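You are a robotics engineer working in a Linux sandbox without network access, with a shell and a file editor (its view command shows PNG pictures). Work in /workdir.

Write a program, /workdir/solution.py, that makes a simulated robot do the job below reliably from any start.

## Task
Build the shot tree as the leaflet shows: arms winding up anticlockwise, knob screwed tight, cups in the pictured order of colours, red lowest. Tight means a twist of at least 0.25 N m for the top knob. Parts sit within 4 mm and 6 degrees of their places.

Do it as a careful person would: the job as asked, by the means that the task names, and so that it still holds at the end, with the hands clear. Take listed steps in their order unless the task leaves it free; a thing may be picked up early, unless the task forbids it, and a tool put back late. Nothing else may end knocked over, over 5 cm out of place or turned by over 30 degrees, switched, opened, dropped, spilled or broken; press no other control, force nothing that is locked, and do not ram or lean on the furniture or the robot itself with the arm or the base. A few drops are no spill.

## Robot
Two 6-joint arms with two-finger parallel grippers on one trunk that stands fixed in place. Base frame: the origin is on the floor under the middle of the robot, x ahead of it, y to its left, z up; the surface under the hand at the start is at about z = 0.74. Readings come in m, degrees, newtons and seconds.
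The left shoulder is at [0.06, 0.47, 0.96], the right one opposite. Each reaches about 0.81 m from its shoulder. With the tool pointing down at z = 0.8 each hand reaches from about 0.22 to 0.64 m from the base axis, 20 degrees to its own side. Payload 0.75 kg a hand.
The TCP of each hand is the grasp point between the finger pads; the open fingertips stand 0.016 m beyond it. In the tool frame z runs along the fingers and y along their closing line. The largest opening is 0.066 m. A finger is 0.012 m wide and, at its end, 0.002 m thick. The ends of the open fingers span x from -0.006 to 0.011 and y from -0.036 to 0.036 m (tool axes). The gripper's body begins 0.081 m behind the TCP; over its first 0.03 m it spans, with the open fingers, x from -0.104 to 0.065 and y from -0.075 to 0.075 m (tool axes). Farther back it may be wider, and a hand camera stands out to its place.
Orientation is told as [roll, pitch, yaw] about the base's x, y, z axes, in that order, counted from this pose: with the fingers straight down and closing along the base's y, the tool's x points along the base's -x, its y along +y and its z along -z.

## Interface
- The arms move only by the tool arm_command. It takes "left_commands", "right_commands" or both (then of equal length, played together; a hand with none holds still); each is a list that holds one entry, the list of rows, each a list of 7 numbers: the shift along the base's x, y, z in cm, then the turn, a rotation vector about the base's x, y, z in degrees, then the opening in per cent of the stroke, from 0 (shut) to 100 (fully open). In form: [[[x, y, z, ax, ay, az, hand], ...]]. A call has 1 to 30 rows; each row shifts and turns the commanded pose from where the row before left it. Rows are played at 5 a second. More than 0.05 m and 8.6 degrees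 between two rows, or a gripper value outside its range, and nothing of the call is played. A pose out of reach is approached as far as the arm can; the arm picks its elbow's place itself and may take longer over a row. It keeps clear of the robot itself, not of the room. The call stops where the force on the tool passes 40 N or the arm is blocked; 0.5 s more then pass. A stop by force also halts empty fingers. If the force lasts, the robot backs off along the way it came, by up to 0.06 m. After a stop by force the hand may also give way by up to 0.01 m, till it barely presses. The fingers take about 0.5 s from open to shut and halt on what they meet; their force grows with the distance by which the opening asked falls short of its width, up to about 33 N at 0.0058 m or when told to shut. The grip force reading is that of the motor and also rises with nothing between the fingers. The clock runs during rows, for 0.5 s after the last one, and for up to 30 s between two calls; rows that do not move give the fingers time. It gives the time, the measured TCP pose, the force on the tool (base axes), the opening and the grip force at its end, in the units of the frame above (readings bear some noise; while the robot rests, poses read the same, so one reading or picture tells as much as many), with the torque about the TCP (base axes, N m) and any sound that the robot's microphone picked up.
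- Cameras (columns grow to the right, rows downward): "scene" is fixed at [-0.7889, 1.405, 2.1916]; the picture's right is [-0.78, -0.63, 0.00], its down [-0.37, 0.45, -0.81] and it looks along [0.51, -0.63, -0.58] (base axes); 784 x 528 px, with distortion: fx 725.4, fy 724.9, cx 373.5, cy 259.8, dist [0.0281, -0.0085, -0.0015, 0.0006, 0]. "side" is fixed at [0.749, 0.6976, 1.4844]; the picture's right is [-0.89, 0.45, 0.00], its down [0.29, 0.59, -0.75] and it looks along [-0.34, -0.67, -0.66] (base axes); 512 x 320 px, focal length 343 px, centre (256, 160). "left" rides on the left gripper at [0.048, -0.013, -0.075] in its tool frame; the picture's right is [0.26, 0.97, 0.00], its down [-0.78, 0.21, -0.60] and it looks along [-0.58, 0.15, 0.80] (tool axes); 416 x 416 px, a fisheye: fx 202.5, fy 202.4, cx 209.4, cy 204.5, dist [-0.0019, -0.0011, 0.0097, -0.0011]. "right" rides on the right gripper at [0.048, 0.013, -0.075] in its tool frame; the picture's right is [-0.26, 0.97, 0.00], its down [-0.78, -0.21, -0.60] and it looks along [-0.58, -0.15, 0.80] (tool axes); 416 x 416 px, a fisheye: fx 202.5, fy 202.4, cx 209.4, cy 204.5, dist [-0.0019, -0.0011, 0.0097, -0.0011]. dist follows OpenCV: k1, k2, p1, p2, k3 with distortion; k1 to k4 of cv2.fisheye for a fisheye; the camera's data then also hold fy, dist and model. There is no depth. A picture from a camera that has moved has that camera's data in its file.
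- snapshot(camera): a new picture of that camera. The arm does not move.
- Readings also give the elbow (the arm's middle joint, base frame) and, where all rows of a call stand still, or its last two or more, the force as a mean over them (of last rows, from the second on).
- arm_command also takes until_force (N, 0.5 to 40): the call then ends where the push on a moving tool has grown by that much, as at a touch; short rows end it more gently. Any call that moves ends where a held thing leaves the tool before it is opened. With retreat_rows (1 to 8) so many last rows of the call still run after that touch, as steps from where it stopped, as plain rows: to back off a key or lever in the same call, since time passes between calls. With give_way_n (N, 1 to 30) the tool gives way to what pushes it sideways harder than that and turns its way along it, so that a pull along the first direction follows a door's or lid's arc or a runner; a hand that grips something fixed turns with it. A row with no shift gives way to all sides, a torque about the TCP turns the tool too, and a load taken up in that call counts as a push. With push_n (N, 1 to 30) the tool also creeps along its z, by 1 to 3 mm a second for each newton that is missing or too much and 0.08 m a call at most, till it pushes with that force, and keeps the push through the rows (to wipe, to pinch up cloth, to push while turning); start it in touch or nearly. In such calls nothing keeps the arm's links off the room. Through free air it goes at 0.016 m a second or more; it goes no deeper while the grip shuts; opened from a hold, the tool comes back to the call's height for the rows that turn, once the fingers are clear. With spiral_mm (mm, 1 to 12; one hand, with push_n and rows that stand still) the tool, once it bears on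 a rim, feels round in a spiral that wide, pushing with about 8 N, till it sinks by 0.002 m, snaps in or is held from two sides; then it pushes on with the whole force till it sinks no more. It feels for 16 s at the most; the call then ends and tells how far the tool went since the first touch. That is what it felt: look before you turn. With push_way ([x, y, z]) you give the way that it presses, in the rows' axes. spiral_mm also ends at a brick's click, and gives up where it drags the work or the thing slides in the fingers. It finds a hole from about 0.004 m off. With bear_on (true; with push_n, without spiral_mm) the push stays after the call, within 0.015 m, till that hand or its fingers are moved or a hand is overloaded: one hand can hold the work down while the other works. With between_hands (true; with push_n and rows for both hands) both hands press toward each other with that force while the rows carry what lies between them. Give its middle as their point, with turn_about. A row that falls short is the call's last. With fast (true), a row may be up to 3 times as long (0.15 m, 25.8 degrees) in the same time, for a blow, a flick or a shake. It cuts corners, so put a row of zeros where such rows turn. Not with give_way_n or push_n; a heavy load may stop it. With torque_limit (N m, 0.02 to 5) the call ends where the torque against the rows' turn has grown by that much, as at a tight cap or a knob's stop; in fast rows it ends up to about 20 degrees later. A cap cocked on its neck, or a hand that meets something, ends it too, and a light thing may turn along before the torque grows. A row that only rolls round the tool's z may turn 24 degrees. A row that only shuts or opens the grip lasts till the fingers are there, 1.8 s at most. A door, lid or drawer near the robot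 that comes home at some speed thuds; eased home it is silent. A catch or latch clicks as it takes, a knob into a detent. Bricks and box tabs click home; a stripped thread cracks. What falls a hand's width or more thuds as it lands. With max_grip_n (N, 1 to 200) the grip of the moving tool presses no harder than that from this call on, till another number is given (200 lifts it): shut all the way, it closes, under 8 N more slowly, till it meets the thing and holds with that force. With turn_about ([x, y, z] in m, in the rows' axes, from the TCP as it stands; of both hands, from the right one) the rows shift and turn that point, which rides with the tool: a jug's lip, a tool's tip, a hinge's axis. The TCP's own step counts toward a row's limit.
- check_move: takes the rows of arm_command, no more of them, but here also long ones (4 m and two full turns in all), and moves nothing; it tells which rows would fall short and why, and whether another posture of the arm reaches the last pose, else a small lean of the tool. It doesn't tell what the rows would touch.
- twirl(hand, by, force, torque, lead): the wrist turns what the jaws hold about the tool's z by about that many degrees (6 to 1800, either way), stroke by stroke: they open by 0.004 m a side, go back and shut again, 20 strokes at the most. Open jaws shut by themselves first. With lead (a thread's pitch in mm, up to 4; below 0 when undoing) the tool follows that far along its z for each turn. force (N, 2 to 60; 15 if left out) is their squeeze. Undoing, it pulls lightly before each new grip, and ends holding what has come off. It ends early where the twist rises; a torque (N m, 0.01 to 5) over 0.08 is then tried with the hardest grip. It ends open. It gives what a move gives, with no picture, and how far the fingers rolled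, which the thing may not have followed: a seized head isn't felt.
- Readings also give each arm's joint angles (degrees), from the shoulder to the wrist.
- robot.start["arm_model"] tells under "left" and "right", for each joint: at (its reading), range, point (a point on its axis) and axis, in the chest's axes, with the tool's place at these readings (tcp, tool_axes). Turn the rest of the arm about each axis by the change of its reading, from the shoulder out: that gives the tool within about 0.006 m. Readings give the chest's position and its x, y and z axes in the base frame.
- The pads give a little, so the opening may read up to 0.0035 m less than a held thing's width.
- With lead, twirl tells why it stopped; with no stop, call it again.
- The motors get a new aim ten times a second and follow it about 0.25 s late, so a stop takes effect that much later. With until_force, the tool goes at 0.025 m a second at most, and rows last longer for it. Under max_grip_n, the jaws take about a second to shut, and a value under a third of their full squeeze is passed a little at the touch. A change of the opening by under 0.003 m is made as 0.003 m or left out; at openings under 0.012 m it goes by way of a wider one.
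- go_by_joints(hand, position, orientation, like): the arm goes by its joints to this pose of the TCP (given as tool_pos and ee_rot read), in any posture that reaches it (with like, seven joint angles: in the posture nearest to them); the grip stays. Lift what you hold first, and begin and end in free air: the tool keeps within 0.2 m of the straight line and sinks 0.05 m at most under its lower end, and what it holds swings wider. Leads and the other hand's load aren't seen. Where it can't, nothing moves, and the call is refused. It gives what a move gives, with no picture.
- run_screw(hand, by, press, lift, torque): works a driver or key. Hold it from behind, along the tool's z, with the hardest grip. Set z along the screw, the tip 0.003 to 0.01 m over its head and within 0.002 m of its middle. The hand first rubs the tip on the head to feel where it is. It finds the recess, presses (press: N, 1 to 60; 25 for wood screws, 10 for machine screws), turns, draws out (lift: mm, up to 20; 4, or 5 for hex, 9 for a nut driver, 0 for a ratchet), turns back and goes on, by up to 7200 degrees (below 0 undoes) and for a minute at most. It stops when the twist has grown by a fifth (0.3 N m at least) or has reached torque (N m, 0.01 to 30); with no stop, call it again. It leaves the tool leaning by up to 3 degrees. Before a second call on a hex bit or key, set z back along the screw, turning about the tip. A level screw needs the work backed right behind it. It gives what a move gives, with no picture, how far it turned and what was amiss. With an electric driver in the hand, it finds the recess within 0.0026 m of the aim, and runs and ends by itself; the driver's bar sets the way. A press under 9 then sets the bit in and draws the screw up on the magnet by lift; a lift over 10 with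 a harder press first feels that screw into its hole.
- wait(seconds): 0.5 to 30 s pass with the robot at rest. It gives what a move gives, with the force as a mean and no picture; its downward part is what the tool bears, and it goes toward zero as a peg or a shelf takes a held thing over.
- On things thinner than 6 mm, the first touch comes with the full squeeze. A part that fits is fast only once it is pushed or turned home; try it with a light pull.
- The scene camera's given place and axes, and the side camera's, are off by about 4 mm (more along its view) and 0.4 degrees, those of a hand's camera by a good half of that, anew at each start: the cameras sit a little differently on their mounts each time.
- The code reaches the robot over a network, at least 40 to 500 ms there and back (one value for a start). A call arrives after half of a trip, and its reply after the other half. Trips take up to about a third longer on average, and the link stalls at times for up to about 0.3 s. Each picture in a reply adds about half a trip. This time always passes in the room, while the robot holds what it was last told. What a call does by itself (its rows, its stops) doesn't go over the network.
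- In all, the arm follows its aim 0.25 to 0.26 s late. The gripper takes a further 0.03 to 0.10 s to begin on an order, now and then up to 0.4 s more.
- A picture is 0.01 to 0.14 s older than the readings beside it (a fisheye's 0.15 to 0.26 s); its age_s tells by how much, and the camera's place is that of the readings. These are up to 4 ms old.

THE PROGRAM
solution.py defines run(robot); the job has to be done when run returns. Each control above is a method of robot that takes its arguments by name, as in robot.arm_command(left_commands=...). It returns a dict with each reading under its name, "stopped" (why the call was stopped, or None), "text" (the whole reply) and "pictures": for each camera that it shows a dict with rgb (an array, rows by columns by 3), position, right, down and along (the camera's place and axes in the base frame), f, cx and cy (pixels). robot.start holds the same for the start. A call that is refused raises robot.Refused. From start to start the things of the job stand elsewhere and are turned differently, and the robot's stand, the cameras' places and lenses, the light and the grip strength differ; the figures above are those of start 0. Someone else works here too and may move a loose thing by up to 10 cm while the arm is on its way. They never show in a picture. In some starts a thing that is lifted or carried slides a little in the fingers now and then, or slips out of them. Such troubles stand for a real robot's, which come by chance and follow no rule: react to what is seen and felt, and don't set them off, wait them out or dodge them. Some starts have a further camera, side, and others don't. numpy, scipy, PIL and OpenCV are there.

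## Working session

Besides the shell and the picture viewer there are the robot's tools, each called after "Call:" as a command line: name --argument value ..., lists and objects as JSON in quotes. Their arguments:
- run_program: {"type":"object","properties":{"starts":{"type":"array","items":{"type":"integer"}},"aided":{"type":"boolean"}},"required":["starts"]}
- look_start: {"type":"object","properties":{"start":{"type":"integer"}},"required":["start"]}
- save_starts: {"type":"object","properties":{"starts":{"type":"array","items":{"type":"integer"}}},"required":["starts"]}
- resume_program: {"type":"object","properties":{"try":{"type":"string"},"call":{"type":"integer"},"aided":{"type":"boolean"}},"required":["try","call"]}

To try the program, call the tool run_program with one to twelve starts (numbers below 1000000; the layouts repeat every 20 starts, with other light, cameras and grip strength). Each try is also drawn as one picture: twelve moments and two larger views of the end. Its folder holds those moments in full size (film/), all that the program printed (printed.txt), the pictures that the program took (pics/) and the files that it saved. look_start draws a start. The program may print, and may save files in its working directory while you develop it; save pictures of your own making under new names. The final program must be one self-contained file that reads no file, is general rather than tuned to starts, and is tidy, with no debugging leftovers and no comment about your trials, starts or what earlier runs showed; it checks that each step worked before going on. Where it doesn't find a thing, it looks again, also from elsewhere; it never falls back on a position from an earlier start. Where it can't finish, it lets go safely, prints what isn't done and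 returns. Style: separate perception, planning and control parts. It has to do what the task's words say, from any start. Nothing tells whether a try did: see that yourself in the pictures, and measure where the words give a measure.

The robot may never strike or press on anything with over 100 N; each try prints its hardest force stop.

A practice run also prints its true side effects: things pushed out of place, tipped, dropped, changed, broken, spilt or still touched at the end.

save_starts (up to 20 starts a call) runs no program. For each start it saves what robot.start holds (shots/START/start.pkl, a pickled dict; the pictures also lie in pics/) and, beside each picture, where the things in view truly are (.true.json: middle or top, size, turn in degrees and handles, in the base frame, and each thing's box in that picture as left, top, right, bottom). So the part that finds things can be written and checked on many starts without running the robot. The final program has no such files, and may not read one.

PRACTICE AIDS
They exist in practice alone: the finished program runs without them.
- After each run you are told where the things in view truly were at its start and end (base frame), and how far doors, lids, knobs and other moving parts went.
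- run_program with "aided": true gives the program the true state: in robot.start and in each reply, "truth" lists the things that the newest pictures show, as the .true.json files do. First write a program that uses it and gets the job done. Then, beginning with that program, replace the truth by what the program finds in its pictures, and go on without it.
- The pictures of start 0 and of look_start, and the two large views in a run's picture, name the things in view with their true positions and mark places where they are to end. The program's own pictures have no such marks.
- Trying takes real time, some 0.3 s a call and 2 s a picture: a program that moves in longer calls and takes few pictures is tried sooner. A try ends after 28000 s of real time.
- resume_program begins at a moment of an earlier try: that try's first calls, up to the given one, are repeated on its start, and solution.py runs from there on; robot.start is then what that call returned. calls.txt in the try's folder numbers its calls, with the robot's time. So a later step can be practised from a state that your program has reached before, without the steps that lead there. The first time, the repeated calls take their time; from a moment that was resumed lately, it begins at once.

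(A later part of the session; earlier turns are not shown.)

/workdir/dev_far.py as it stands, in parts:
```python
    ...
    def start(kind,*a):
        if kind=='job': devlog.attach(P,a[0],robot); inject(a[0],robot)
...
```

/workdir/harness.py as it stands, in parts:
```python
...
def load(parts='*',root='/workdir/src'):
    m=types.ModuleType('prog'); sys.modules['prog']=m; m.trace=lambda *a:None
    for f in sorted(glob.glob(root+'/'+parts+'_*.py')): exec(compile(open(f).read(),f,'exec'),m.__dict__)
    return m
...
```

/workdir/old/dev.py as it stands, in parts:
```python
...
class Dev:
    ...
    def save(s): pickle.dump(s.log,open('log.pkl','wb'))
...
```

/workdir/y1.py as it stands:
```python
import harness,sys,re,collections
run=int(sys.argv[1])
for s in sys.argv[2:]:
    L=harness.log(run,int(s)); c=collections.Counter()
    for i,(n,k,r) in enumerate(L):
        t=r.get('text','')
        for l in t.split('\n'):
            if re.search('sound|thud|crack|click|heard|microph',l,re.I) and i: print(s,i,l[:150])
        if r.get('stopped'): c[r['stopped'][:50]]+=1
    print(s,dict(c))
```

Call:
run_program --starts '[1210,1211,1212,1213,1214,1215,1216,1217,1218,1219]'

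```text
start 1210: the program ran to its end; ended at 1592 s after 724 calls; force stops 0; side effects: none; picture: runs/043_start1210/film.png
truly, at the start (base frame, m): tree arm middle [0.301, 0.194, 0.75], turned 77.0 degrees; red shot cup middle [0.547, -0.14, 0.768], turned 2.0 degrees; tree arm middle [0.288, -0.229, 0.75], turned -101.0 degrees; orange shot cup middle [0.383, 0.357, 0.768], turned 122.0 degrees; tree arm middle [0.394, 0.207, 0.75], turned 87.0 degrees; yellow shot cup middle [0.52, -0.447, 0.768], turned 77.0 degrees; tree arm middle [0.42, -0.187, 0.75], turned -87.0 degrees; green shot cup middle [0.482, 0.401, 0.768], turned 178.0 degrees; tree arm middle [0.524, 0.216, 0.75], turned -178.0 degrees; teal shot cup middle [0.502, -0.231, 0.768], turned -31.0 degrees; tree arm middle [0.546, -0.321, 0.75], turned 11.0 degrees; blue shot cup middle [0.568, 0.423, 0.768], turned -3.0 degrees; tree arm middle [0.625, 0.114, 0.75], turned 177.0 degrees; purple shot cup middle [0.384, -0.332, 0.768], turned -176.0 degrees; tree arm middle [0.633, -0.012, 0.75], turned 63.0 degrees; pink shot cup middle [0.616, 0.335, 0.768], turned 142.0 degrees
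truly, at the end (base frame, m): tree arm middle [0.429, 0.026, 0.805], turned 135.0 degrees; red shot cup middle [0.466, 0.088, 0.806], turned -72.0 degrees; tree arm middle [0.501, -0.047, 0.889], turned -46.0 degrees; orange shot cup middle [0.396, 0.059, 0.827], turned -42.0 degrees; tree arm middle [0.465, 0.041, 0.784], turned 90.0 degrees; yellow shot cup middle [0.367, -0.009, 0.848], turned 34.0 degrees; tree arm middle [0.414, -0.01, 0.826], turned 180.0 degrees; green shot cup middle [0.396, -0.079, 0.869], turned 88.0 degrees; tree arm middle [0.517, -0.011, 0.91], turned -2.0 degrees; teal shot cup middle [0.465, -0.109, 0.89], turned -29.0 degrees; tree arm middle [0.429, -0.046, 0.847], turned -135.0 degrees; blue shot cup middle [0.533, -0.081, 0.911], turned 27.0 degrees; tree arm middle [0.503, 0.025, 0.931], turned 43.0 degrees; purple shot cup middle [0.564, -0.012, 0.932], turned 163.0 degrees; tree arm middle [0.465, -0.062, 0.868], turned -91.0 degrees; pink shot cup middle [0.536, 0.057, 0.953], turned 50.0 degrees
Setback: the yellow cup is not where it was
The shot tree is built.
calls 725 real 1518 cpu 87

start 1211: the program ran to its end; ended at 483 s after 225 calls; force stops 0; side effects: none; picture: runs/043_start1211/film.png
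truly, at the start (base frame, m): tree arm middle [0.323, 0.012, 0.75], turned -91.0 degrees; red shot cup middle [0.652, -0.467, 0.768], turned 75.0 degrees; tree arm middle [0.328, -0.334, 0.75], turned -93.0 degrees; orange shot cup middle [0.386, 0.232, 0.768], turned 69.0 degrees; tree arm middle [0.362, -0.158, 0.75], turned 58.0 degrees; yellow shot cup middle [0.467, -0.527, 0.768], turned -163.0 degrees; tree arm middle [0.426, -0.328, 0.75], turned -92.0 degrees; green shot cup middle [0.528, 0.093, 0.768], turned 138.0 degrees; tree arm middle [0.671, -0.087, 0.75], turned -79.0 degrees; teal shot cup middle [0.583, -0.513, 0.768], turned 176.0 degrees; tree arm middle [0.527, -0.302, 0.75], turned 85.0 degrees; blue shot cup middle [0.393, 0.158, 0.768], turned -153.0 degrees; tree arm middle [0.655, 0.239, 0.75], turned -27.0 degrees; purple shot cup middle [0.375, -0.457, 0.768], turned 104.0 degrees; tree arm middle [0.62, -0.339, 0.75], turned -96.0 degrees; pink shot cup middle [0.479, 0.286, 0.768], turned 1.0 degrees
truly, at the end (base frame, m): tree arm middle [0.515, -0.161, 0.847], turned -90.0 degrees; red shot cup middle [0.652, -0.467, 0.768], turned 75.0 degrees; tree arm middle [0.567, -0.11, 0.889], turned 0.0 degrees; orange shot cup middle [0.386, 0.232, 0.768], turned 69.0 degrees; tree arm middle [0.479, -0.074, 0.784], turned 135.0 degrees; yellow shot cup middle [0.467, -0.527, 0.768], turned -163.0 degrees; tree arm middle [0.479, -0.147, 0.826], turned -135.0 degrees; green shot cup middle [0.528, 0.093, 0.768], turned 138.0 degrees; tree arm middle [0.75, -0.089, 0.75], turned -83.0 degrees; teal shot cup middle [0.583, -0.513, 0.768], turned 176.0 degrees; tree arm middle [0.464, -0.11, 0.805], turned -180.0 degrees; blue shot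 cup middle [0.393, 0.158, 0.768], turned -153.0 degrees; tree arm middle [0.552, -0.074, 0.91], turned 45.0 degrees; purple shot cup middle [0.375, -0.457, 0.768], turned 104.0 degrees; tree arm middle [0.552, -0.146, 0.868], turned -45.0 degrees; pink shot cup middle [0.479, 0.286, 0.768], turned 1.0 degrees
Setback: the arm is not where it was
Setback: no way to take the arm to its place
Setback: no way to take the arm to its place
Setback: no way to take the arm to its place
Setback: no way to take the arm to its place
Setback: no way to take the arm to its place
Setback: no way to take the arm to its place
Setback: no way to take the arm to its place
Setback: no way to take the arm to its place
Not done: arm 8 on the post, knob on the stud, knob tight, red cup in its dish, orange cup in its dish, yellow cup in its dish, green cup in its dish, teal cup in its dish, blue cup in its dish, purple cup in its dish, pink cup in its dish
calls 226 real 473 cpu 42

start 1212: the program ran to its end; ended at 1425 s after 778 calls; force stops 0; side effects: none; picture: runs/043_start1212/film.png
truly, at the start (base frame, m): tree arm middle [0.303, 0.05, 0.75], turned 92.0 degrees; red shot cup middle [0.347, -0.274, 0.768], turned 132.0 degrees; tree arm middle [0.358, -0.426, 0.75], turned -117.0 degrees; orange shot cup middle [0.313, 0.208, 0.768], turned 49.0 degrees; tree arm middle [0.438, 0.029, 0.75], turned 178.0 degrees; yellow shot cup middle [0.572, -0.562, 0.768], turned -126.0 degrees; tree arm middle [0.646, -0.394, 0.75], turned 91.0 degrees; green shot cup middle [0.335, 0.323, 0.768], turned 150.0 degrees; tree arm middle [0.512, 0.165, 0.75], turned -42.0 degrees; teal shot cup middle [0.528, -0.452, 0.768], turned 119.0 degrees; tree arm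 middle [0.473, -0.294, 0.75], turned 93.0 degrees; blue shot cup middle [0.634, 0.019, 0.768], turned 143.0 degrees; tree arm middle [0.677, 0.146, 0.75], turned 30.0 degrees; purple shot cup middle [0.302, -0.542, 0.768], turned -9.0 degrees; tree arm middle [0.605, -0.217, 0.75], turned -106.0 degrees; pink shot cup middle [0.52, 0.354, 0.768], turned -170.0 degrees
truly, at the end (base frame, m): tree arm middle [0.428, -0.145, 0.826], turned -136.0 degrees; red shot cup middle [0.397, -0.04, 0.806], turned -4.0 degrees; tree arm middle [0.464, -0.161, 0.847], turned -92.0 degrees; orange shot cup middle [0.366, -0.109, 0.827], turned -43.0 degrees; tree arm middle [0.517, -0.112, 0.889], turned -3.0 degrees; yellow shot cup middle [0.395, -0.177, 0.848], turned -157.0 degrees; tree arm middle [0.501, -0.147, 0.868], turned -47.0 degrees; green shot cup middle [0.464, -0.208, 0.869], turned 163.0 degrees; tree arm middle [0.503, -0.075, 0.91], turned 42.0 degrees; teal shot cup middle [0.534, -0.18, 0.89], turned 117.0 degrees; tree arm middle [0.43, -0.073, 0.784], turned 134.0 degrees; blue shot cup middle [0.564, -0.114, 0.911], turned -176.0 degrees; tree arm middle [0.467, -0.058, 0.931], turned 87.0 degrees; purple shot cup middle [0.538, -0.044, 0.932], turned 153.0 degrees; tree arm middle [0.414, -0.109, 0.805], turned 179.0 degrees; pink shot cup middle [0.47, -0.012, 0.953], turned 109.0 degrees
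The shot tree is built.
calls 779 real 1407 cpu 80

start 1213: the program ran to its end; ended at 1608 s after 745 calls; force stops 0; side effects: none; picture: runs/043_start1213/film.png
truly, at the start (base frame, m): tree arm middle [0.332, 0.288, 0.75], turned 23.0 degrees; red shot cup middle [0.429, -0.375, 0.768], turned 9.0 degrees; tree arm middle [0.307, -0.153, 0.75], turned 66.0 degrees; orange shot cup middle [0.308, 0.407, 0.768], turned -117.0 degrees; tree arm middle [0.318, 0.035, 0.75], turned -78.0 degrees; yellow shot cup middle [0.56, -0.429, 0.768], turned 56.0 degrees; tree arm middle [0.417, -0.217, 0.75], turned -91.0 degrees; green shot cup middle [0.468, 0.37, 0.768], turned -164.0 degrees; tree arm middle [0.489, 0.219, 0.75], turned 91.0 degrees; teal shot cup middle [0.429, -0.499, 0.768], turned -28.0 degrees; tree arm middle [0.532, -0.248, 0.75], turned -114.0 degrees; blue shot cup middle [0.545, 0.406, 0.768], turned 86.0 degrees; tree arm middle [0.609, 0.268, 0.75], turned -44.0 degrees; purple shot cup middle [0.34, -0.33, 0.768], turned 157.0 degrees; tree arm middle [0.648, -0.031, 0.75], turned 50.0 degrees; pink shot cup middle [0.655, 0.14, 0.768], turned 44.0 degrees
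truly, at the end (base frame, m): tree arm middle [0.503, 0.025, 0.931], turned 43.0 degrees; red shot cup middle [0.467, 0.088, 0.806], turned -21.0 degrees; tree arm middle [0.414, -0.008, 0.826], turned 178.0 degrees; orange shot cup middle [0.397, 0.06, 0.827], turned 62.0 degrees; tree arm middle [0.466, 0.041, 0.784], turned 89.0 degrees; yellow shot cup middle [0.367, -0.006, 0.848], turned 25.0 degrees; tree arm middle [0.43, 0.027, 0.805], turned 133.0 degrees; green shot cup middle [0.394, -0.078, 0.869], turned 106.0 degrees; tree arm middle [0.428, -0.046, 0.847], turned -137.0 degrees; teal shot cup middle [0.463, -0.108, 0.89], turned -74.0 degrees; tree arm middle [0.464, -0.062, 0.868], turned -92.0 degrees; blue shot cup middle [0.533, -0.082, 0.911], turned 129.0 degrees; tree arm middle [0.5, -0.048, 0.889], turned -47.0 degrees; purple shot cup middle [0.564, -0.014, 0.932], turned 138.0 degrees; tree arm middle [0.517, -0.012, 0.91], turned -2.0 degrees; pink shot cup middle [0.537, 0.055, 0.953], turned 29.0 degrees
The shot tree is built.
calls 746 real 1504 cpu 86

start 1214: the program ran to its end; ended at 1485 s after 721 calls; force stops 0; side effects: none; picture: runs/043_start1214/film.png
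truly, at the start (base frame, m): tree arm middle [0.474, 0.28, 0.75], turned 90.0 degrees; red shot cup middle [0.306, -0.467, 0.768], turned 18.0 degrees; tree arm middle [0.285, -0.257, 0.75], turned -82.0 degrees; orange shot cup middle [0.559, 0.361, 0.768], turned 149.0 degrees; tree arm middle [0.335, 0.185, 0.75], turned 118.0 degrees; yellow shot cup middle [0.589, -0.356, 0.768], turned 52.0 degrees; tree arm middle [0.288, -0.093, 0.75], turned 126.0 degrees; green shot cup middle [0.337, 0.5, 0.768], turned -67.0 degrees; tree arm middle [0.611, 0.455, 0.75], turned -18.0 degrees; teal shot cup middle [0.384, -0.382, 0.768], turned -146.0 degrees; tree arm middle [0.535, -0.234, 0.75], turned 121.0 degrees; blue shot cup middle [0.457, 0.436, 0.768], turned 119.0 degrees; tree arm middle [0.637, 0.244, 0.75], turned -169.0 degrees; purple shot cup middle [0.414, -0.148, 0.768], turned 6.0 degrees; tree arm middle [0.632, 0.071, 0.75], turned -27.0 degrees; pink shot cup middle [0.311, 0.42, 0.768], turned -114.0 degrees
truly, at the end (base frame, m): tree arm middle [0.501, -0.048, 0.889], turned -47.0 degrees; red shot cup middle [0.469, 0.088, 0.806], turned 108.0 degrees; tree arm middle [0.429, -0.046, 0.847], turned -136.0 degrees; orange shot cup middle [0.397, 0.061, 0.827], turned -1.0 degrees; tree arm middle [0.43, 0.027, 0.805], turned 134.0 degrees; yellow shot cup middle [0.369, -0.009, 0.848], turned 20.0 degrees; tree arm middle [0.467, 0.041, 0.784], turned 89.0 degrees; green shot cup middle [0.395, -0.079, 0.869], turned 172.0 degrees; tree arm middle [0.517, -0.012, 0.91], turned -2.0 degrees; teal shot cup middle [0.463, -0.107, 0.89], turned 138.0 degrees; tree arm middle [0.414, -0.009, 0.826], turned 179.0 degrees; blue shot cup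 middle [0.533, -0.081, 0.911], turned 87.0 degrees; tree arm middle [0.504, 0.025, 0.931], turned 42.0 degrees; purple shot cup middle [0.563, -0.013, 0.932], turned -25.0 degrees; tree arm middle [0.465, -0.062, 0.868], turned -92.0 degrees; pink shot cup middle [0.537, 0.056, 0.953], turned 139.0 degrees
Setback: the knob is not where it was
The shot tree is built.
calls 722 real 1414 cpu 78

start 1215: the program ran to its end; ended at 1638 s after 712 calls; force stops 0; side effects: none; picture: runs/043_start1215/film.png
truly, at the start (base frame, m): tree arm middle [0.316, 0.094, 0.75], turned -109.0 degrees; red shot cup middle [0.475, -0.398, 0.768], turned -171.0 degrees; tree arm middle [0.325, -0.19, 0.75], turned -97.0 degrees; orange shot cup middle [0.419, 0.41, 0.768], turned 86.0 degrees; tree arm middle [0.402, 0.201, 0.75], turned 87.0 degrees; yellow shot cup middle [0.573, -0.15, 0.768], turned 47.0 degrees; tree arm middle [0.412, -0.192, 0.75], turned -92.0 degrees; green shot cup middle [0.538, 0.323, 0.768], turned -154.0 degrees; tree arm middle [0.494, 0.168, 0.75], turned 80.0 degrees; teal shot cup middle [0.35, -0.441, 0.768], turned 44.0 degrees; tree arm middle [0.484, -0.236, 0.75], turned -90.0 degrees; blue shot cup middle [0.455, 0.317, 0.768], turned 163.0 degrees; tree arm middle [0.663, 0.274, 0.75], turned 100.0 degrees; purple shot cup middle [0.285, -0.367, 0.768], turned 78.0 degrees; tree arm middle [0.581, -0.335, 0.75], turned -68.0 degrees; pink shot cup middle [0.626, 0.063, 0.768], turned 59.0 degrees
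truly, at the end (base frame, m): tree arm middle [0.502, -0.046, 0.847], turned -45.0 degrees; red shot cup middle [0.368, -0.008, 0.806], turned 129.0 degrees; tree arm middle [0.429, -0.046, 0.805], turned -135.0 degrees; orange shot cup middle [0.397, -0.079, 0.827], turned 11.0 degrees; tree arm middle [0.503, 0.026, 0.889], turned 43.0 degrees; yellow shot cup middle [0.466, -0.106, 0.848], turned 1.0 degrees; tree arm middle [0.414, -0.009, 0.784], turned 179.0 degrees; green shot cup middle [0.534, -0.08, 0.869], turned -111.0 degrees; tree arm middle [0.467, 0.042, 0.91], turned 89.0 degrees; teal shot cup middle [0.563, -0.011, 0.89], turned 57.0 degrees; tree arm middle [0.465, -0.061, 0.826], turned -90.0 degrees; blue shot cup middle [0.537, 0.058, 0.911], turned 54.0 degrees; tree arm middle [0.43, 0.028, 0.931], turned 133.0 degrees; purple shot cup middle [0.469, 0.089, 0.932], turned -151.0 degrees; tree arm middle [0.517, -0.01, 0.868], turned -1.0 degrees; pink shot cup middle [0.399, 0.06, 0.953], turned -3.0 degrees
The shot tree is built.
calls 713 real 1513 cpu 82

start 1216: the program ran to its end; ended at 1526 s after 741 calls; force stops 0; side effects: none; picture: runs/043_start1216/film.png
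truly, at the start (base frame, m): tree arm middle [0.291, 0.192, 0.75], turned -68.0 degrees; red shot cup middle [0.304, -0.469, 0.768], turned -131.0 degrees; tree arm middle [0.313, -0.24, 0.75], turned 77.0 degrees; orange shot cup middle [0.515, 0.326, 0.768], turned -41.0 degrees; tree arm middle [0.402, 0.096, 0.75], turned 87.0 degrees; yellow shot cup middle [0.629, -0.515, 0.768], turned 74.0 degrees; tree arm middle [0.407, -0.285, 0.75], turned -96.0 degrees; green shot cup middle [0.415, 0.36, 0.768], turned 50.0 degrees; tree arm middle [0.5, 0.125, 0.75], turned -120.0 degrees; teal shot cup middle [0.403, -0.471, 0.768], turned -154.0 degrees; tree arm middle [0.496, -0.319, 0.75], turned -86.0 degrees; blue shot cup middle [0.547, 0.009, 0.768], turned -5.0 degrees; tree arm middle [0.665, -0.136, 0.75], turned 23.0 degrees; purple shot cup middle [0.428, -0.59, 0.768], turned 28.0 degrees; tree arm middle [0.62, -0.273, 0.75], turned 77.0 degrees; pink shot cup middle [0.667, 0.345, 0.768], turned 115.0 degrees
truly, at the end (base frame, m): tree arm middle [0.468, -0.058, 0.931], turned 87.0 degrees; red shot cup middle [0.396, -0.039, 0.806], turned 109.0 degrees; tree arm middle [0.429, -0.146, 0.826], turned -136.0 degrees; orange shot cup middle [0.368, -0.109, 0.827], turned -145.0 degrees; tree arm middle [0.517, -0.112, 0.889], turned -2.0 degrees; yellow shot cup middle [0.396, -0.179, 0.848], turned 43.0 degrees; tree arm middle [0.429, -0.073, 0.784], turned 135.0 degrees; green shot cup middle [0.465, -0.207, 0.869], turned 64.0 degrees; tree arm middle [0.503, -0.075, 0.91], turned 43.0 degrees; teal shot cup middle [0.534, -0.181, 0.89], turned -170.0 degrees; tree arm middle [0.414, -0.109, 0.805], turned 179.0 degrees; blue shot cup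 middle [0.564, -0.113, 0.911], turned 69.0 degrees; tree arm middle [0.465, -0.161, 0.847], turned -91.0 degrees; purple shot cup middle [0.538, -0.042, 0.932], turned -169.0 degrees; tree arm middle [0.501, -0.147, 0.868], turned -46.0 degrees; pink shot cup middle [0.47, -0.013, 0.953], turned 53.0 degrees
The shot tree is built.
calls 742 real 1463 cpu 79

start 1217: the program ran to its end; ended at 556 s after 295 calls; force stops 0; side effects: none; picture: runs/043_start1217/film.png
truly, at the start (base frame, m): tree arm middle [0.305, 0.285, 0.75], turned -85.0 degrees; red shot cup middle [0.539, -0.325, 0.768], turned 71.0 degrees; tree arm middle [0.292, -0.219, 0.75], turned -84.0 degrees; orange shot cup middle [0.393, 0.364, 0.768], turned -179.0 degrees; tree arm middle [0.659, 0.075, 0.75], turned 20.0 degrees; yellow shot cup middle [0.287, -0.343, 0.768], turned 159.0 degrees; tree arm middle [0.421, -0.254, 0.75], turned -63.0 degrees; green shot cup middle [0.529, 0.42, 0.768], turned 132.0 degrees; tree arm middle [0.668, 0.251, 0.75], turned 91.0 degrees; teal shot cup middle [0.561, -0.413, 0.768], turned 106.0 degrees; tree arm middle [0.313, -0.033, 0.75], turned 60.0 degrees; blue shot cup middle [0.407, 0.163, 0.768], turned 104.0 degrees; tree arm middle [0.508, 0.222, 0.75], turned 112.0 degrees; purple shot cup middle [0.411, -0.388, 0.768], turned -138.0 degrees; tree arm middle [0.63, -0.162, 0.75], turned -101.0 degrees; pink shot cup middle [0.645, 0.398, 0.768], turned -107.0 degrees
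truly, at the end (base frame, m): tree arm middle [0.466, -0.062, 0.868], turned -90.0 degrees; red shot cup middle [0.539, -0.325, 0.768], turned 71.0 degrees; tree arm middle [0.429, -0.047, 0.847], turned -135.0 degrees; orange shot cup middle [0.393, 0.364, 0.768], turned -179.0 degrees; tree arm middle [0.624, 0.003, 0.75], turned 33.0 degrees; yellow shot cup middle [0.287, -0.343, 0.768], turned 159.0 degrees; tree arm middle [0.414, -0.01, 0.826], turned 180.0 degrees; green shot cup middle [0.529, 0.42, 0.768], turned 132.0 degrees; tree arm middle [0.517, -0.01, 0.91], turned 0.0 degrees; teal shot cup middle [0.561, -0.413, 0.768], turned 106.0 degrees; tree arm middle [0.466, 0.041, 0.785], turned 90.0 degrees; blue shot cup middle [0.407, 0.163, 0.768], turned 104.0 degrees; tree arm middle [0.429, 0.026, 0.805], turned 135.0 degrees; purple shot cup middle [0.411, -0.388, 0.768], turned -138.0 degrees; tree arm middle [0.502, -0.046, 0.889], turned -45.0 degrees; pink shot cup middle [0.645, 0.398, 0.768], turned -107.0 degrees
Setback: the arm slipped out of the left hand
Setback: the arm is not where it was
Setback: no way to take the arm to its place
Setback: no way to take the arm to its place
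Setback: no way to take the arm to its place
Setback: no way to take the arm to its place
Setback: no way to take the arm to its place
Setback: no way to take the arm to its place
Setback: no way to take the arm to its place
Setback: no way to take the arm to its place
Not done: arm 8 on the post, knob on the stud, knob tight, red cup in its dish, orange cup in its dish, yellow cup in its dish, green cup in its dish, teal cup in its dish, blue cup in its dish, purple cup in its dish, pink cup in its dish
calls 296 real 550 cpu 53

start 1218: the program ran to its end; ended at 1489 s after 733 calls; force stops 0; side effects: none; picture: runs/043_start1218/film.png
truly, at the start (base frame, m): tree arm middle [0.304, -0.043, 0.75], turned -51.0 degrees; red shot cup middle [0.512, -0.455, 0.768], turned -22.0 degrees; tree arm middle [0.29, -0.35, 0.75], turned 116.0 degrees; orange shot cup middle [0.489, 0.311, 0.768], turned 125.0 degrees; tree arm middle [0.336, 0.082, 0.75], turned 170.0 degrees; yellow shot cup middle [0.518, -0.551, 0.768], turned -2.0 degrees; tree arm middle [0.409, -0.344, 0.75], turned -86.0 degrees; green shot cup middle [0.395, 0.301, 0.768], turned -41.0 degrees; tree arm middle [0.653, 0.077, 0.75], turned -4.0 degrees; teal shot cup middle [0.406, -0.226, 0.768], turned -178.0 degrees; tree arm middle [0.492, -0.303, 0.75], turned -91.0 degrees; blue shot cup middle [0.377, 0.202, 0.768], turned -42.0 degrees; tree arm middle [0.595, 0.226, 0.75], turned -58.0 degrees; purple shot cup middle [0.292, -0.486, 0.768], turned -156.0 degrees; tree arm middle [0.586, -0.376, 0.75], turned 86.0 degrees; pink shot cup middle [0.466, 0.209, 0.768], turned 78.0 degrees
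truly, at the end (base frame, m): tree arm middle [0.43, -0.073, 0.784], turned 133.0 degrees; red shot cup middle [0.398, -0.039, 0.806], turned -128.0 degrees; tree arm middle [0.501, -0.148, 0.868], turned -47.0 degrees; orange shot cup middle [0.368, -0.109, 0.827], turned 19.0 degrees; tree arm middle [0.517, -0.113, 0.889], turned -3.0 degrees; yellow shot cup middle [0.395, -0.177, 0.848], turned -139.0 degrees; tree arm middle [0.428, -0.146, 0.826], turned -137.0 degrees; green shot cup middle [0.463, -0.208, 0.869], turned -27.0 degrees; tree arm middle [0.504, -0.076, 0.91], turned 42.0 degrees; teal shot cup middle [0.532, -0.183, 0.89], turned 165.0 degrees; tree arm middle [0.414, -0.109, 0.805], turned 178.0 degrees; blue shot cup middle [0.564, -0.115, 0.911], turned -29.0 degrees; tree arm middle [0.469, -0.059, 0.931], turned 86.0 degrees; purple shot cup middle [0.539, -0.046, 0.932], turned 140.0 degrees; tree arm middle [0.464, -0.162, 0.847], turned -92.0 degrees; pink shot cup middle [0.472, -0.014, 0.953], turned 15.0 degrees
The shot tree is built.
calls 734 real 1445 cpu 85

start 1219: the program ran to its end; ended at 1389 s after 716 calls; force stops 0; side effects: none; picture: runs/043_start1219/film.png
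truly, at the start (base frame, m): tree arm middle [0.291, 0.208, 0.75], turned 95.0 degrees; red shot cup middle [0.309, -0.353, 0.768], turned -102.0 degrees; tree arm middle [0.282, -0.052, 0.75], turned 113.0 degrees; orange shot cup middle [0.468, 0.137, 0.768], turned 45.0 degrees; tree arm middle [0.472, 0.27, 0.75], turned 161.0 degrees; yellow shot cup middle [0.608, -0.307, 0.768], turned -174.0 degrees; tree arm middle [0.37, -0.228, 0.75], turned -73.0 degrees; green shot cup middle [0.307, 0.448, 0.768], turned -35.0 degrees; tree arm middle [0.703, 0.353, 0.75], turned 154.0 degrees; teal shot cup middle [0.504, -0.404, 0.768], turned -2.0 degrees; tree arm middle [0.494, -0.269, 0.75], turned -50.0 degrees; blue shot cup middle [0.709, 0.155, 0.768], turned -100.0 degrees; tree arm middle [0.583, 0.082, 0.75], turned -92.0 degrees; purple shot cup middle [0.406, -0.5, 0.768], turned 46.0 degrees; tree arm middle [0.617, -0.126, 0.75], turned -82.0 degrees; pink shot cup middle [0.474, 0.451, 0.768], turned 153.0 degrees
truly, at the end (base frame, m): tree arm middle [0.517, -0.011, 0.91], turned -2.0 degrees; red shot cup middle [0.467, 0.088, 0.806], turned -177.0 degrees; tree arm middle [0.466, 0.042, 0.784], turned 90.0 degrees; orange shot cup middle [0.396, 0.06, 0.827], turned -135.0 degrees; tree arm middle [0.501, -0.047, 0.889], turned -47.0 degrees; yellow shot cup middle [0.369, -0.007, 0.848], turned -178.0 degrees; tree arm middle [0.429, 0.026, 0.805], turned 135.0 degrees; green shot cup middle [0.394, -0.079, 0.869], turned -155.0 degrees; tree arm middle [0.503, 0.026, 0.931], turned 43.0 degrees; teal shot cup middle [0.464, -0.107, 0.89], turned -64.0 degrees; tree arm middle [0.414, -0.009, 0.826], turned 179.0 degrees; blue shot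 cup middle [0.531, -0.081, 0.911], turned 48.0 degrees; tree arm middle [0.428, -0.045, 0.847], turned -136.0 degrees; purple shot cup middle [0.563, -0.013, 0.932], turned -45.0 degrees; tree arm middle [0.464, -0.061, 0.868], turned -91.0 degrees; pink shot cup middle [0.537, 0.057, 0.953], turned 33.0 degrees
Setback: cannot get the fingers round the blue cup
The shot tree is built.
calls 717 real 1324 cpu 75
```

```bash
cd /workdir; cp final.py solution.py; for d in runs/043_*; do echo $d; grep -h "cup in?\|cup set" $d/out.txt | awk '{ if ($3=="in?") printf "I"; else printf "s " }'; echo; done; python3 y1.py 43 1210 1211 1212 1213 1214 1215 1216 1217 1218 1219 | cut -c1-200
```

```text
runs/043_start1210
IIs Is Is Is IIs Is IIIIs Is 
runs/043_start1211

runs/043_start1212
Is Is Is IIs Is Is Is IIs 
runs/043_start1213
Is Is Is Is Is Is IIs Is 
runs/043_start1214
Is Is Is Is Is Is Is Is 
runs/043_start1215
Is Is Is Is Is Is Is Is 
runs/043_start1216
Is Is Is Is Is Is Is Is 
runs/043_start1217

runs/043_start1218
Is Is Is Is Is IIs Is Is 
runs/043_start1219
Is Is Is Is Is Is Is Is 
1210 {}
1211 {}
1212 {}
1213 93 heard: thud
1213 {}
1214 {}
1215 {}
1216 {'stopped in row 6 (right hand): the torque grew by ': 1, 'stopped in row 3 (right hand): the torque grew by ': 1}
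1217 {'stopped in row 7 (left hand): the held thing left ': 1}
1218 {}
1219 {}
```

```bash
cd /workdir; for s in 1211 1217; do echo "=== $s"; grep -v "^   look\|^   path\|^   travel\|^   align\|seat\|thread\|released\|grip" runs/043_start$s/out.txt | cut -c1-210 | head -60; done; python3 - <<'EOF'
import harness
s=harness.pickle.load(open('shots/0/start.pkl','rb'))
for j in s['arm_model']['right']['joints'] if 'joints' in s['arm_model']['right'] else s['arm_model']['right'].items(): print(j)
EOF
```

```text
=== 1211
   rough 49 [0.64 1.65 3.03]
weak red cup 0.44490638
yaw [ 0  0  0  1  2  1  1  0  2  6  9 10 10 10  8  5  2  1  1  2  2  1  0]
yaw [ 0  0  2  3  4  2  3  6 13 20 23 24 22 19 13  7  5  4  4  4  3  2  0]
c43 tree [ 520.8  -113.83] 134.7001
c43 ===== arm 1 on the post
c43 clear away arm False 5.3063 0.0
c43 reach arm right tilt 40 top az 120 dish cost 2.5
c46 TROUBLE the arm is not where it was
Setback: the arm is not where it was
c46 search arm
   again c52 arm | 1.27 q 1.00 c(756 -92 7) tilt 0 up(-0.0 -0.0) yaw -82 | 1.27 q 1.00 c(756 -91 7) tilt 1 up(-0.0 -0.0) yaw -82 | 1.20 q 0.91 c(756 -91 8) tilt 1 up(-0.0 0.0) yaw 90
c52 ===== arm 1 on the post
c52 clear away arm False inf None
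c52 reach arm right tilt 30 top az -135 cost 0.5
c72 ===== arm 2 on the post
c72 clear away arm False inf None
c72 reach arm right tilt 30 top az 180 cost 0.5
c91 ===== arm 3 on the post
c91 reach arm right tilt 30 top az -135 cost 0.5
c117 ===== arm 4 on the post
c117 reach arm right tilt 30 top az 180 cost 0.5
c138 ===== arm 5 on the post
c138 reach arm right tilt 26 top az 135 cost 0.5
c161 straight? 0 0.0 2.4413
c161 straight? 1 -0.0 2.358
c161 straight? 2 0.0 2.2716
c161 straight? 3 0.0 2.1817
c161 straight? 4 0.0 2.0881
c161 ===== arm 6 on the post
c161 reach arm right tilt 30 top az 0 cost 0.5
c185 straight? 0 0.3386 0.6451
c185 straight? 1 0.3159 0.624
c185 straight? 2 0.0 2.358
c185 straight? 3 0.04 0.6288
c185 straight? 4 -0.202 0.6187
c185 straight? 5 -0.0 2.0881
c185 ===== arm 7 on the post
c185 relay inf 0.5124
c185 reach arm left tilt 15 below az 45 cost 0.0
c193 put down arm left [ 0.35 -0.05  0.  ]
c202 reach arm right tilt 30 top az 45 cost 0.5
c224 straight? 0 0.1425 0.6494
c224 straight? 1 0.4362 0.6736
c224 straight? 2 0.6617 0.6564
c224 straight? 3 0.2538 0.6412
c224 straight? 4 -0.5657 0.7093
c224 straight? 5 0.0862 0.6481
c224 straight? 6 0.0 2.0881
c224 ===== arm 8 on the post
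c224 relay inf inf
c224 TROUBLE no way to take the arm to its place
Setback: no way to take the arm to its place
c224 ===== arm 8 on the post
c224 relay inf inf
c224 TROUBLE no way to take the arm to its place
Setback: no way to take the arm to its place
c224 ===== arm 8 on the post
c224 relay inf inf
c224 TROUBLE no way to take the arm to its place
=== 1217
   rough 55 [0.75 1.73 3.26]
yaw [ 0  0  0  2  2  2  1  2  2  6 11 12 12 12 10  5  3  2  2  2  2  2  0]
yaw [ 0  0  1  3  3  3  3  3  4 10 17 22 22 21 18 11  5  3  2  2  3  4  0]
c42 tree [471.85  -8.24] 89.5818
c42 ===== arm 1 on the post
c42 reach arm left tilt 34 top az 180 cost 0.5
c79 ===== arm 2 on the post
c79 reach arm left tilt 34 top az 135 cost 0.5
c100 ===== arm 3 on the post
c100 reach arm right tilt 34 top az 180 cost 0.5
c136 ===== arm 4 on the post
c136 reach arm right tilt 30 top az -135 cost 0.5
c168 ===== arm 5 on the post
c168 reach arm left tilt 34 top az 0 cost 0.5
c190 straight? 0 0.0 2.4495
c190 straight? 1 -0.0 2.3664
c190 straight? 2 0.0 2.2716
c190 straight? 3 0.0 2.1817
c190 straight? 4 0.0 2.0881
c190 ===== arm 6 on the post
c190 reach arm right tilt 42 top az 135 cost 2.6
c225 straight? 0 0.0 2.5456
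c225 straight? 1 0.0617 0.7082
c225 straight? 2 0.0 2.3749
c225 straight? 3 0.5783 0.6278
c225 straight? 4 0.2437 0.6221
c225 straight? 5 -0.0 2.0881
c225 ===== arm 7 on the post
c225 relay inf 2.9156
c225 reach arm left tilt 33 below az -45 cost 0.7
c236 TROUBLE the arm slipped out of the left hand
Setback: the arm slipped out of the left hand
c237 search arm
   again c242 arm | 1.27 q 1.00 c(657 70 7) tilt 0 up(-0.0 0.0) yaw 34 | 1.27 q 1.00 c(657 70 7) tilt 0 up(-0.0 0.0) yaw 34 | 1.11 q 0.89 c(657 70 9) tilt 176 up(-0.1 0.0) yaw 34
c242 ===== arm 7 on the post
c242 clear away arm False 4.4529 0.0
c242 reach arm left tilt 33 below az -90 cost 3.0
c245 TROUBLE the arm is not where it was
Setback: the arm is not where it was
c245 search arm
   again c250 arm | 1.28 q 0.98 c(629 4 7) tilt 1 up(-0.0 0.0) yaw 32 | 1.23 q 0.97 c(629 4 8) tilt 3 up(-0.0 0.1) yaw 32 | 1.14 q 0.88 c(631 5 0) tilt 179 up(0.0 -0.0) yaw 29
c250 ===== arm 7 on the post
c250 clear away arm False inf None
c250 relay inf 0.92
c250 reach arm left tilt 33 below az -135 cost 0.3
c259 put down arm left [ 0.33 -0.12  0.  ]
c269 reach arm right tilt 34 top az 0 cost 0.5
c293 straight? 0 -0.1186 0.6806
c293 straight? 1 0.2229 0.6419
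c293 straight? 2 0.1248 0.6354
c293 straight? 3 0.2757 0.6711
c293 straight? 4 0.2149 0.6375
c293 straight? 5 0.3716 0.6344
c293 straight? 6 0.0 2.0881
c293 ===== arm 8 on the post
c293 clear away arm False inf None
c293 relay inf inf
c293 TROUBLE no way to take the arm to its place
Setback: no way to take the arm to its place
c293 ===== arm 8 on the post
('at', [53.99, 26.88, 0.0, 63.04, 0.02, 90.81, 53.94])
('range', [[-175.0, 175.0], [-104.0, 70.0], [0.0, 0.0], [2.0, 178.0], [-175.0, 175.0], [-105.0, 126.0], [-175.0, 175.0]])
('point', [[0.06, -0.47, -0.0481], [0.06, -0.47, 0.0], [0.06, -0.47, 0.0], [0.171, -0.3173, 0.2406], [0.2886, -0.1555, 0.2409], [0.3474, -0.0746, 0.241], [0.3466, -0.0757, 0.1363]])
('axis', [[0.0, 0.0, 1.0], [-0.8089, 0.588, 0.0], [0.0, 0.0, 0.0], [-0.8089, 0.588, 0.0], [0.588, 0.8089, 0.0012], [-0.8089, 0.588, 0.0003], [-0.0079, -0.0103, -0.9999]])
('slides', [False, False, False, False, False, False, False])
('tcp', [0.3459, -0.0767, 0.0413])
('tool_axes', [[-1.0, 0.0, 0.0071], [-0.0001, 0.9999, -0.0103], [-0.0071, -0.0103, -0.9999]])
```

```bash
cd /workdir; python3 - <<'EOF'
from PIL import Image
import glob
W=Image.new('RGB',(1568,1056))
for i,s in enumerate((1211,1217)):
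    f=sorted(glob.glob('runs/043_start%d/film/*.png'%s))
    W.paste(Image.open(f[0]).resize((784,528)),(0,528*i)); W.paste(Image.open(f[-1]).resize((784,528)),(784,528*i))
W.save('v/f43.png')
EOF
```

```text
(no output)
```

View /workdir/v/f43.png

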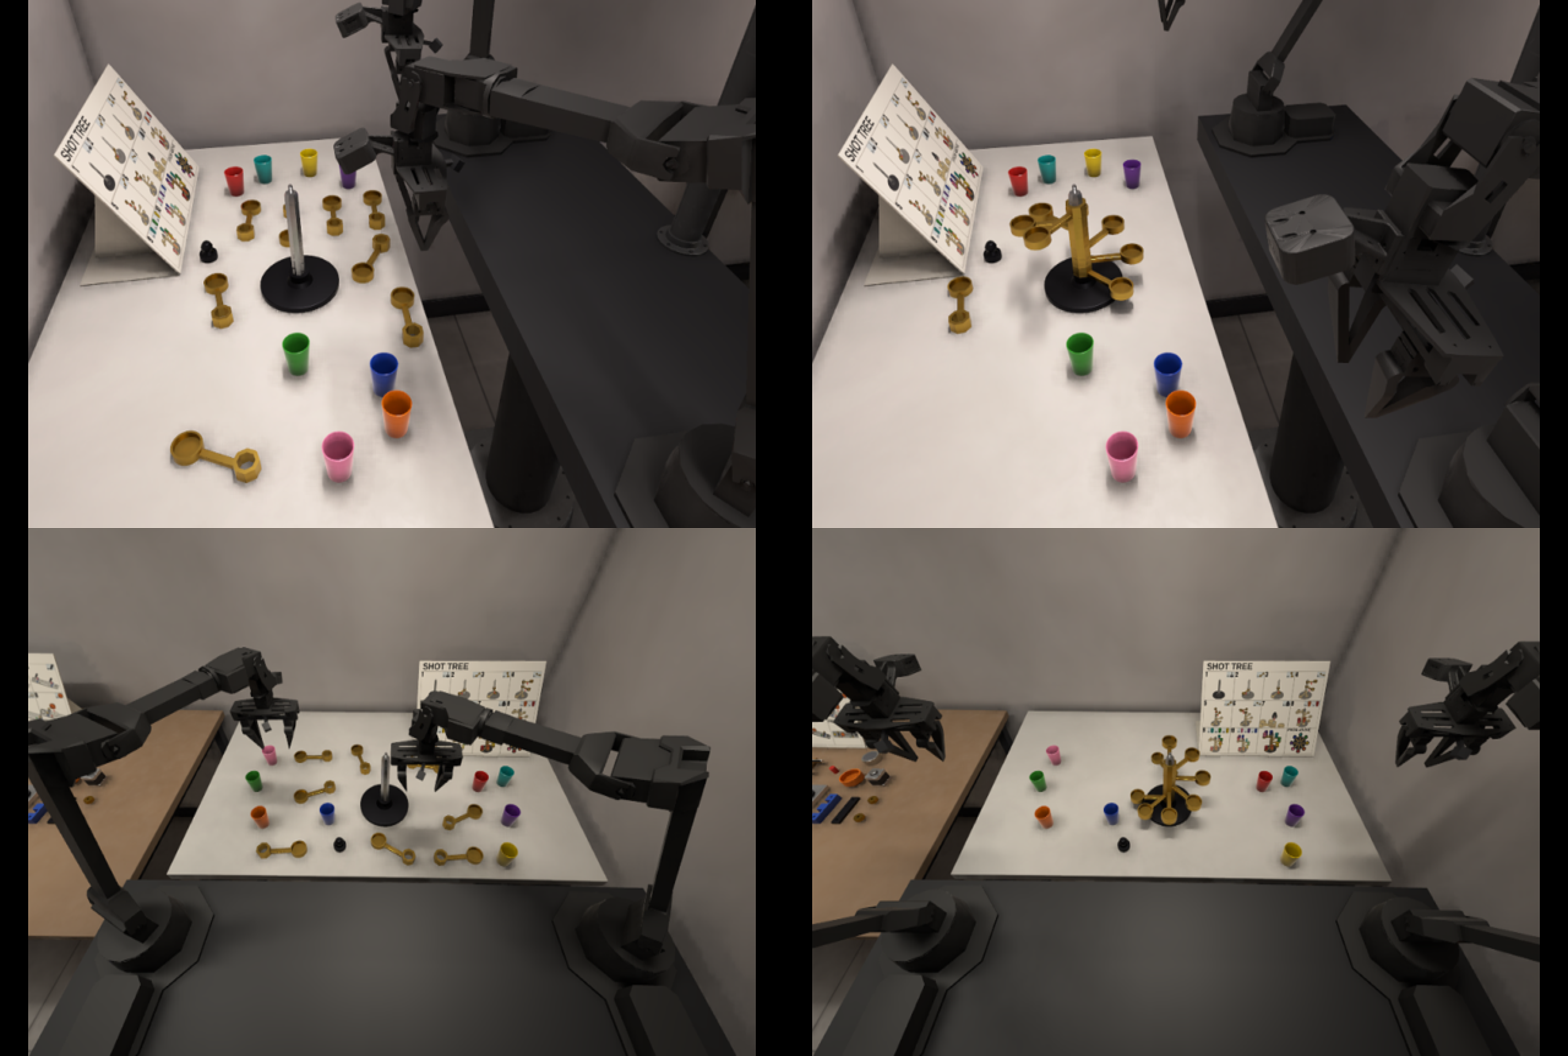

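```bash
cd /workdir; grep -l "is not where it was\|has shifted" runs/0{26,27,29,30,31,32,35,43}_*/out.txt 2>/dev/null | while read f; do echo "$f $(grep -c 'grip 0' $f) | $(awk '/grip 0/{n++} /TROUBLE.*(not where it was|shifted)/{print n": "$0}' $f | tr '\n' ';' | cut -c1-150)"; done; ls runs/0{26,27,29,30,31,32,35,43}_*/out.txt | wc -l; cat fake.py; cat synth.py | head -70; cat lay.py | head -30
```

```text
runs/027_start101/out.txt 11 | 11: c710 TROUBLE the knob is not where it was;
runs/027_start103/out.txt 21 | 12: c923 TROUBLE the knob is not where it was;
runs/027_start115/out.txt 10 | 10: c1327 TROUBLE the knob is not where it was;10: c2645 TROUBLE the knob is not where it was;
runs/029_start204/out.txt 20 | : c45 TROUBLE the arm is not where it was;
runs/030_start311/out.txt 21 | 13: c621 TROUBLE the orange cup is not where it was;
runs/031_start404/out.txt 20 | 3: c112 TROUBLE the arm is not where it was;
runs/031_start406/out.txt 19 | 1: c103 TROUBLE the arm is not where it was;
runs/031_start407/out.txt 23 | 3: c127 TROUBLE the arm is not where it was;3: c135 TROUBLE the arm is not where it was;
runs/032_start500/out.txt 13 | 3: c137 TROUBLE the arm is not where it was;8: c233 TROUBLE the tree is not where it was;13: c351 TROUBLE the arm is not where it was;
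runs/032_start502/out.txt 25 | 8: c241 TROUBLE the arm is not where it was;9: c259 TROUBLE the tree is not where it was;
runs/032_start510/out.txt 14 | 2: c85 TROUBLE the arm is not where it was;
runs/032_start512/out.txt 14 | 11: c265 TROUBLE the tree is not where it was;
runs/032_start514/out.txt 9 | 2: c103 TROUBLE the arm is not where it was;3: c121 TROUBLE the tree is not where it was;7: c309 TROUBLE the arm is not where it was;7: c344 TROUBLE t
runs/032_start516/out.txt 12 | 3: c105 TROUBLE the arm is not where it was;
runs/035_start808/out.txt 20 | : c45 TROUBLE the arm is not where it was;
runs/035_start814/out.txt 20 | 3: c132 TROUBLE the arm is not where it was;
runs/035_start819/out.txt 20 | 8: c314 TROUBLE the arm is not where it was;
runs/043_start1210/out.txt 21 | 14: c551 TROUBLE the yellow cup is not where it was;
runs/043_start1211/out.txt 8 | : c46 TROUBLE the arm is not where it was;
runs/043_start1214/out.txt 20 | 10: c268 TROUBLE the knob is not where it was;
runs/043_start1217/out.txt 9 | 7: c245 TROUBLE the arm is not where it was;
76
"kinematic stand-in: the map is the truth; tests flow and planning"
import os; os.environ['OMP_NUM_THREADS']=os.environ['OPENBLAS_NUM_THREADS']='1'
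import harness,sys,json,time,pickle,numpy as np,devlog,traceback
from scipy.spatial.transform import Rotation as Rot
P=harness.load(); D=P.DEG; P.print=lambda *a:None
def layout(s):
    T={}
    for c in ['scene','side','left','right']:
        try: th=json.load(open(f'shots/{s}/pics/000_{c}.true.json'))['things']
        except FileNotFoundError: continue
        for t in th: T[tuple(t['centre'])]=t
    return [(t['name'],P.flat_pose(*t['centre'][:2],t['yaw']*D)@P.flat_pose(-0.0515*('arm' in t['name']),0)) for t in T.values()]
KNOWN={4:((.415,-.06),(.489,-.197)),6:((.465,-.01),(.336,-.091)),7:((.465,-.11),(.323,-.182)),8:((.465,-.01),(.334,-.06)),9:((.415,-.06),(.439,.156)),10:((.465,-.01),(.306,-.076)),11:((.515,-.11),(.702,-.223)),12:((.465,-.11),(.33,-.135)),13:((.465,-.01),(.335,.203)),14:((.465,-.01),(.307,.025))}
class Fake:
    class Refused(Exception): pass
    def __init__(s):
        s.start=pickle.load(open('shots/0/start.pkl','rb')); s.r=dict(s.start); s.log=[0]; s.width=0.036; s.strokes=0; s.rows=0
        s.C={}
        for h in P.SIDES: q=P.inverse(h,P.tool_reading(h,s.r)); s.C[h]=P.forward(h,q-P.JOINT_SAG*P.gravity_levers(h,q))[2]
    def arm_command(s,**k):
        h='left' if 'left_commands' in k else 'right'; rows=k[h+'_commands'][0]; C=C0=s.C[h]; s.log.append(0); s.rows+=len(rows)+3
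        for row in rows:
            assert np.linalg.norm(row[:3])<=5 and np.linalg.norm(row[3:6])<=8.6 and 0<=row[6]<=100
            C=P.pose(Rot.from_rotvec(np.array(row[3:6])*D).as_matrix()@C[:3,:3],C[:3,3]+np.array(row[:3])/100)
        s.C[h]=C; q=c=P.inverse(h,C)
        for _ in range(3): q=c+P.JOINT_SAG*P.gravity_levers(h,q)
        T=P.forward(h,q)[2]; r=s.r=dict(s.r,stopped=None); j=s.job
        r[h+'_tool_pos']=T[:3,3]+[0,0,0.74]; r[h+'_ee_rot']=Rot.from_matrix(T[:3,:3]@P.FINGERS_DOWN.T).as_euler('xyz',degrees=True)
        r[h+'_grip_width']=rows[-1][6]/100*0.066 or s.width-0.001
        r[h+'_ft_torque']=[0,0,0.6*(j.knob.holder is j.tree and j.knob.local[2,3]<0.2017)]
        return r
def make(s,post=None,seed=0):
    R=Fake(); j=P.Job(R); R.job=j; W=j.world; H=j.hands; rng=np.random.default_rng(s+100*seed); lay=layout(s)
    j.tree=W.add(P.TREE,'dark')
    for n,T in lay:
        b=W.add(P.ARM,'gold') if 'arm' in n else W.add(P.CUP,n.split()[0]); b.local=T
    j.knob=W.add(P.KNOB,'dark'); dr=W.drums([j.tree,j.knob])
    if post is None:
        c=np.array([(0.465,-0.01,0.005),(0.415,-0.06,0.005),(0.465,-0.11,0.005),(0.515,-0.11,0.005),(0.465,-0.06,0.005),(0.415,-0.01,0.005)]); post=KNOWN[s][0] if s in KNOWN else c[dr.distance(c,0.2).argmax()][:2]
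    j.tree.local=P.flat_pose(*post); dr=W.drums([j.knob])
    while 1:
        c=np.array([rng.uniform(0.28,0.66),rng.uniform(-0.45,0.45),0.005])
        if dr.distance(c[None])[0]>0.045 and np.linalg.norm(c[:2]-post)>0.15: j.knob.local=P.flat_pose(*c[:2]); break
    if s in KNOWN and not seed: j.knob.local=P.flat_pose(*KNOWN[s][1])
    if seed: j.tree.local=P.flat_pose(*rng.normal(0,0.005,2))@j.tree.local@P.flat_pose(0,0,rng.normal(0,0.02))
    if seed:
        for h in P.SIDES: W.calibration[h][0]=rng.normal(0,[.8,.3,.3,2.5,1.5,2.5])*D
    j.arms=[b for b in W.bodies if b.shape is P.ARM]; j.cups=sorted((b for b in W.bodies if b.shape is P.CUP),key=lambda b:P.COLOUR_ORDER.index(b.colour))
    def survey():
        for h,L in H.limbs.items(): L.travel([P.mirrored(h,P.PARK)]); W.move(h,L.q)
        for b in W.bodies: j.planner.extent.include(b)
        j.tree.local=j.tree.local@P.flat_pose(0,0,j.planner.tree_turn(j.tree,j.cups))
    def look(side):
        for b in W.bodies: b.seen=True
    reach=H.reach
    def myreach(body,side,grasp,*a): R.width=float(grasp['width']); return reach(body,side,grasp,*a)
    j.survey=survey; H.look=look; H.reach=myreach
    return R,j
if __name__=='__main__':
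  for s in eval(sys.argv[1]):
    R,j=make(s%20,seed=s//20); t=time.process_time(); out=[]
    if len(j.world.bodies)<18: print(s,'incomplete'); continue
    def trace(kind,*a):
        if kind=='step':
            if a[0]=='reach': out.append('%s%s%.1f'%(a[1].split()[0][:3],a[2][0].upper(),a[3]['cost']))
            elif a[0]=='put down': out.append('>')
            elif a[0]=='arc': out.append('arc%d'%a[1])
            elif a[0]=='TROUBLE': out.append('\n  !!%s!!'%a[1])
    P.trace=trace
    if len(sys.argv)>2: devlog.attach(P,j,R,False)
    j.build(); j.hands.withdraw()
    if j.to_do(): out.append('FAILED')
    print(s,j.tree.local[:2,3],round(P.yaw_of(j.tree.local)/D),'calls',len(R.log),'cpu %d'%(time.process_time()-t),' '.join(out),flush=True)
"kinematic flow test on made-up layouts"
import fake,sys,time,numpy as np,devlog
P=fake.P; D=P.DEG
ALL=[(n,T) for s in range(20) for n,T in fake.layout(s)]
ARMS=[P.moved(T,np.array([[0.05,0,0]]))[0,:2] for n,T in ALL if 'arm' in n]; CUPS=[T[:2,3] for n,T in ALL if 'arm' not in n]
import pickle,glob
def cal(c):
    while not (isinstance(c,dict) and 'calibration' in c): c=c['state'] if isinstance(c,dict) else c[0]
    return c['calibration']
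CAL=[cal(pickle.load(open(f,'rb'))) for f in sorted(glob.glob('states/3*.pkl'))]
far=lambda c:min(np.hypot(*(c-P.SHOULDER[s][:2])) for s in P.SIDES)
def make(s):
    R,j=fake.make(0,seed=1+s); W=j.world; rng=np.random.default_rng(s)
    j.tree.local=P.flat_pose(rng.choice([0.365,0.415,0.465,0.515,0.565],p=[.05,.3,.4,.2,.05]),rng.choice([-0.16,-0.11,-0.06,-0.01,0.04,0.09],p=[.05,.25,.25,.3,.1,.05]),rng.uniform(0,1)*(s%2))
    done=[j.tree]
    if far(j.tree.local[:2,3])>0.64: j.tree.local[:2,3]=(0.465,-0.01)
    W.calibration={h:v*np.array([1,1,1,0,1])[:,None] for h,v in CAL[s%len(CAL)].items()}
    def search(body):
        T=body.local; c=body.centre()
        if P.tilt_of(T)<P.RIGHTS_ITSELF[body.shape.name]: W.put(body,P.flat_pose(*c[:2],P.yaw_of(T))@P.flat_pose(-body.shape.centre[0],0),P.ON_TABLE)
        else: W.put(body,T,P.ON_TABLE)
    j.hands.search=search
    for b in j.arms+[j.knob]+j.cups:
        dr=P.Drums([(o.shape,o.local) for o in done]); balls=P.balls_of(b.shape); pool=ARMS if b.shape is P.ARM else CUPS if b.shape is P.CUP else ARMS+CUPS
        while 1:
            c=pool[rng.integers(len(pool))]+rng.normal(0,0.025,2)
            T=P.flat_pose(*c,rng.uniform(0,6.28))@P.flat_pose(-b.shape.centre[0],0); pts=P.moved(T,balls[:,:3])
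            if (dr.distance(pts)-balls[:,3]).min()>0.024 and pts[:,0].min()>0.235 and abs(pts[:,1]).max()<0.58 and far(c)<0.736: break
        b.local=T; done.append(b)
    return R,j
if __name__=='__main__':
  for s in eval(sys.argv[1]):
    R,j=make(s); t=time.process_time(); out=[]
    def trace(kind,*a):
        if kind=='step':
            if a[0]=='reach': out.append('%s%s%.1f'%(a[1].split()[0][:3],a[2][0].upper(),a[3]['cost']))
            elif a[0]=='put down': out.append('>')
            elif a[0]=='clear away' and a[4]: out.append('[tilt %d]'%a[4])
            elif a[0]=='arc': out.append('arc%d'%a[1])
            elif a[0]=='TROUBLE': out.append('!!%s!!'%a[1])
    P.trace=trace
    if len(sys.argv)>2: devlog.attach(P,j,R,False)
    j.build(); j.hands.withdraw()
    print(s,'FAILED' if j.to_do() else 'ok',j.tree.local[:2,3],round(P.yaw_of(j.tree.local)/D),'calls',len(R.log),'cpu %d'%(time.process_time()-t),' '.join(out),flush=True)
from pnp import *
for s in map(int,sys.argv[1:]):
    print(s,[(np.round(t[:2],3).tolist(),round(np.arctan2(R[1,0],R[0,0])/D)) for k,R,t in truth(s) if k=='arm'])
```

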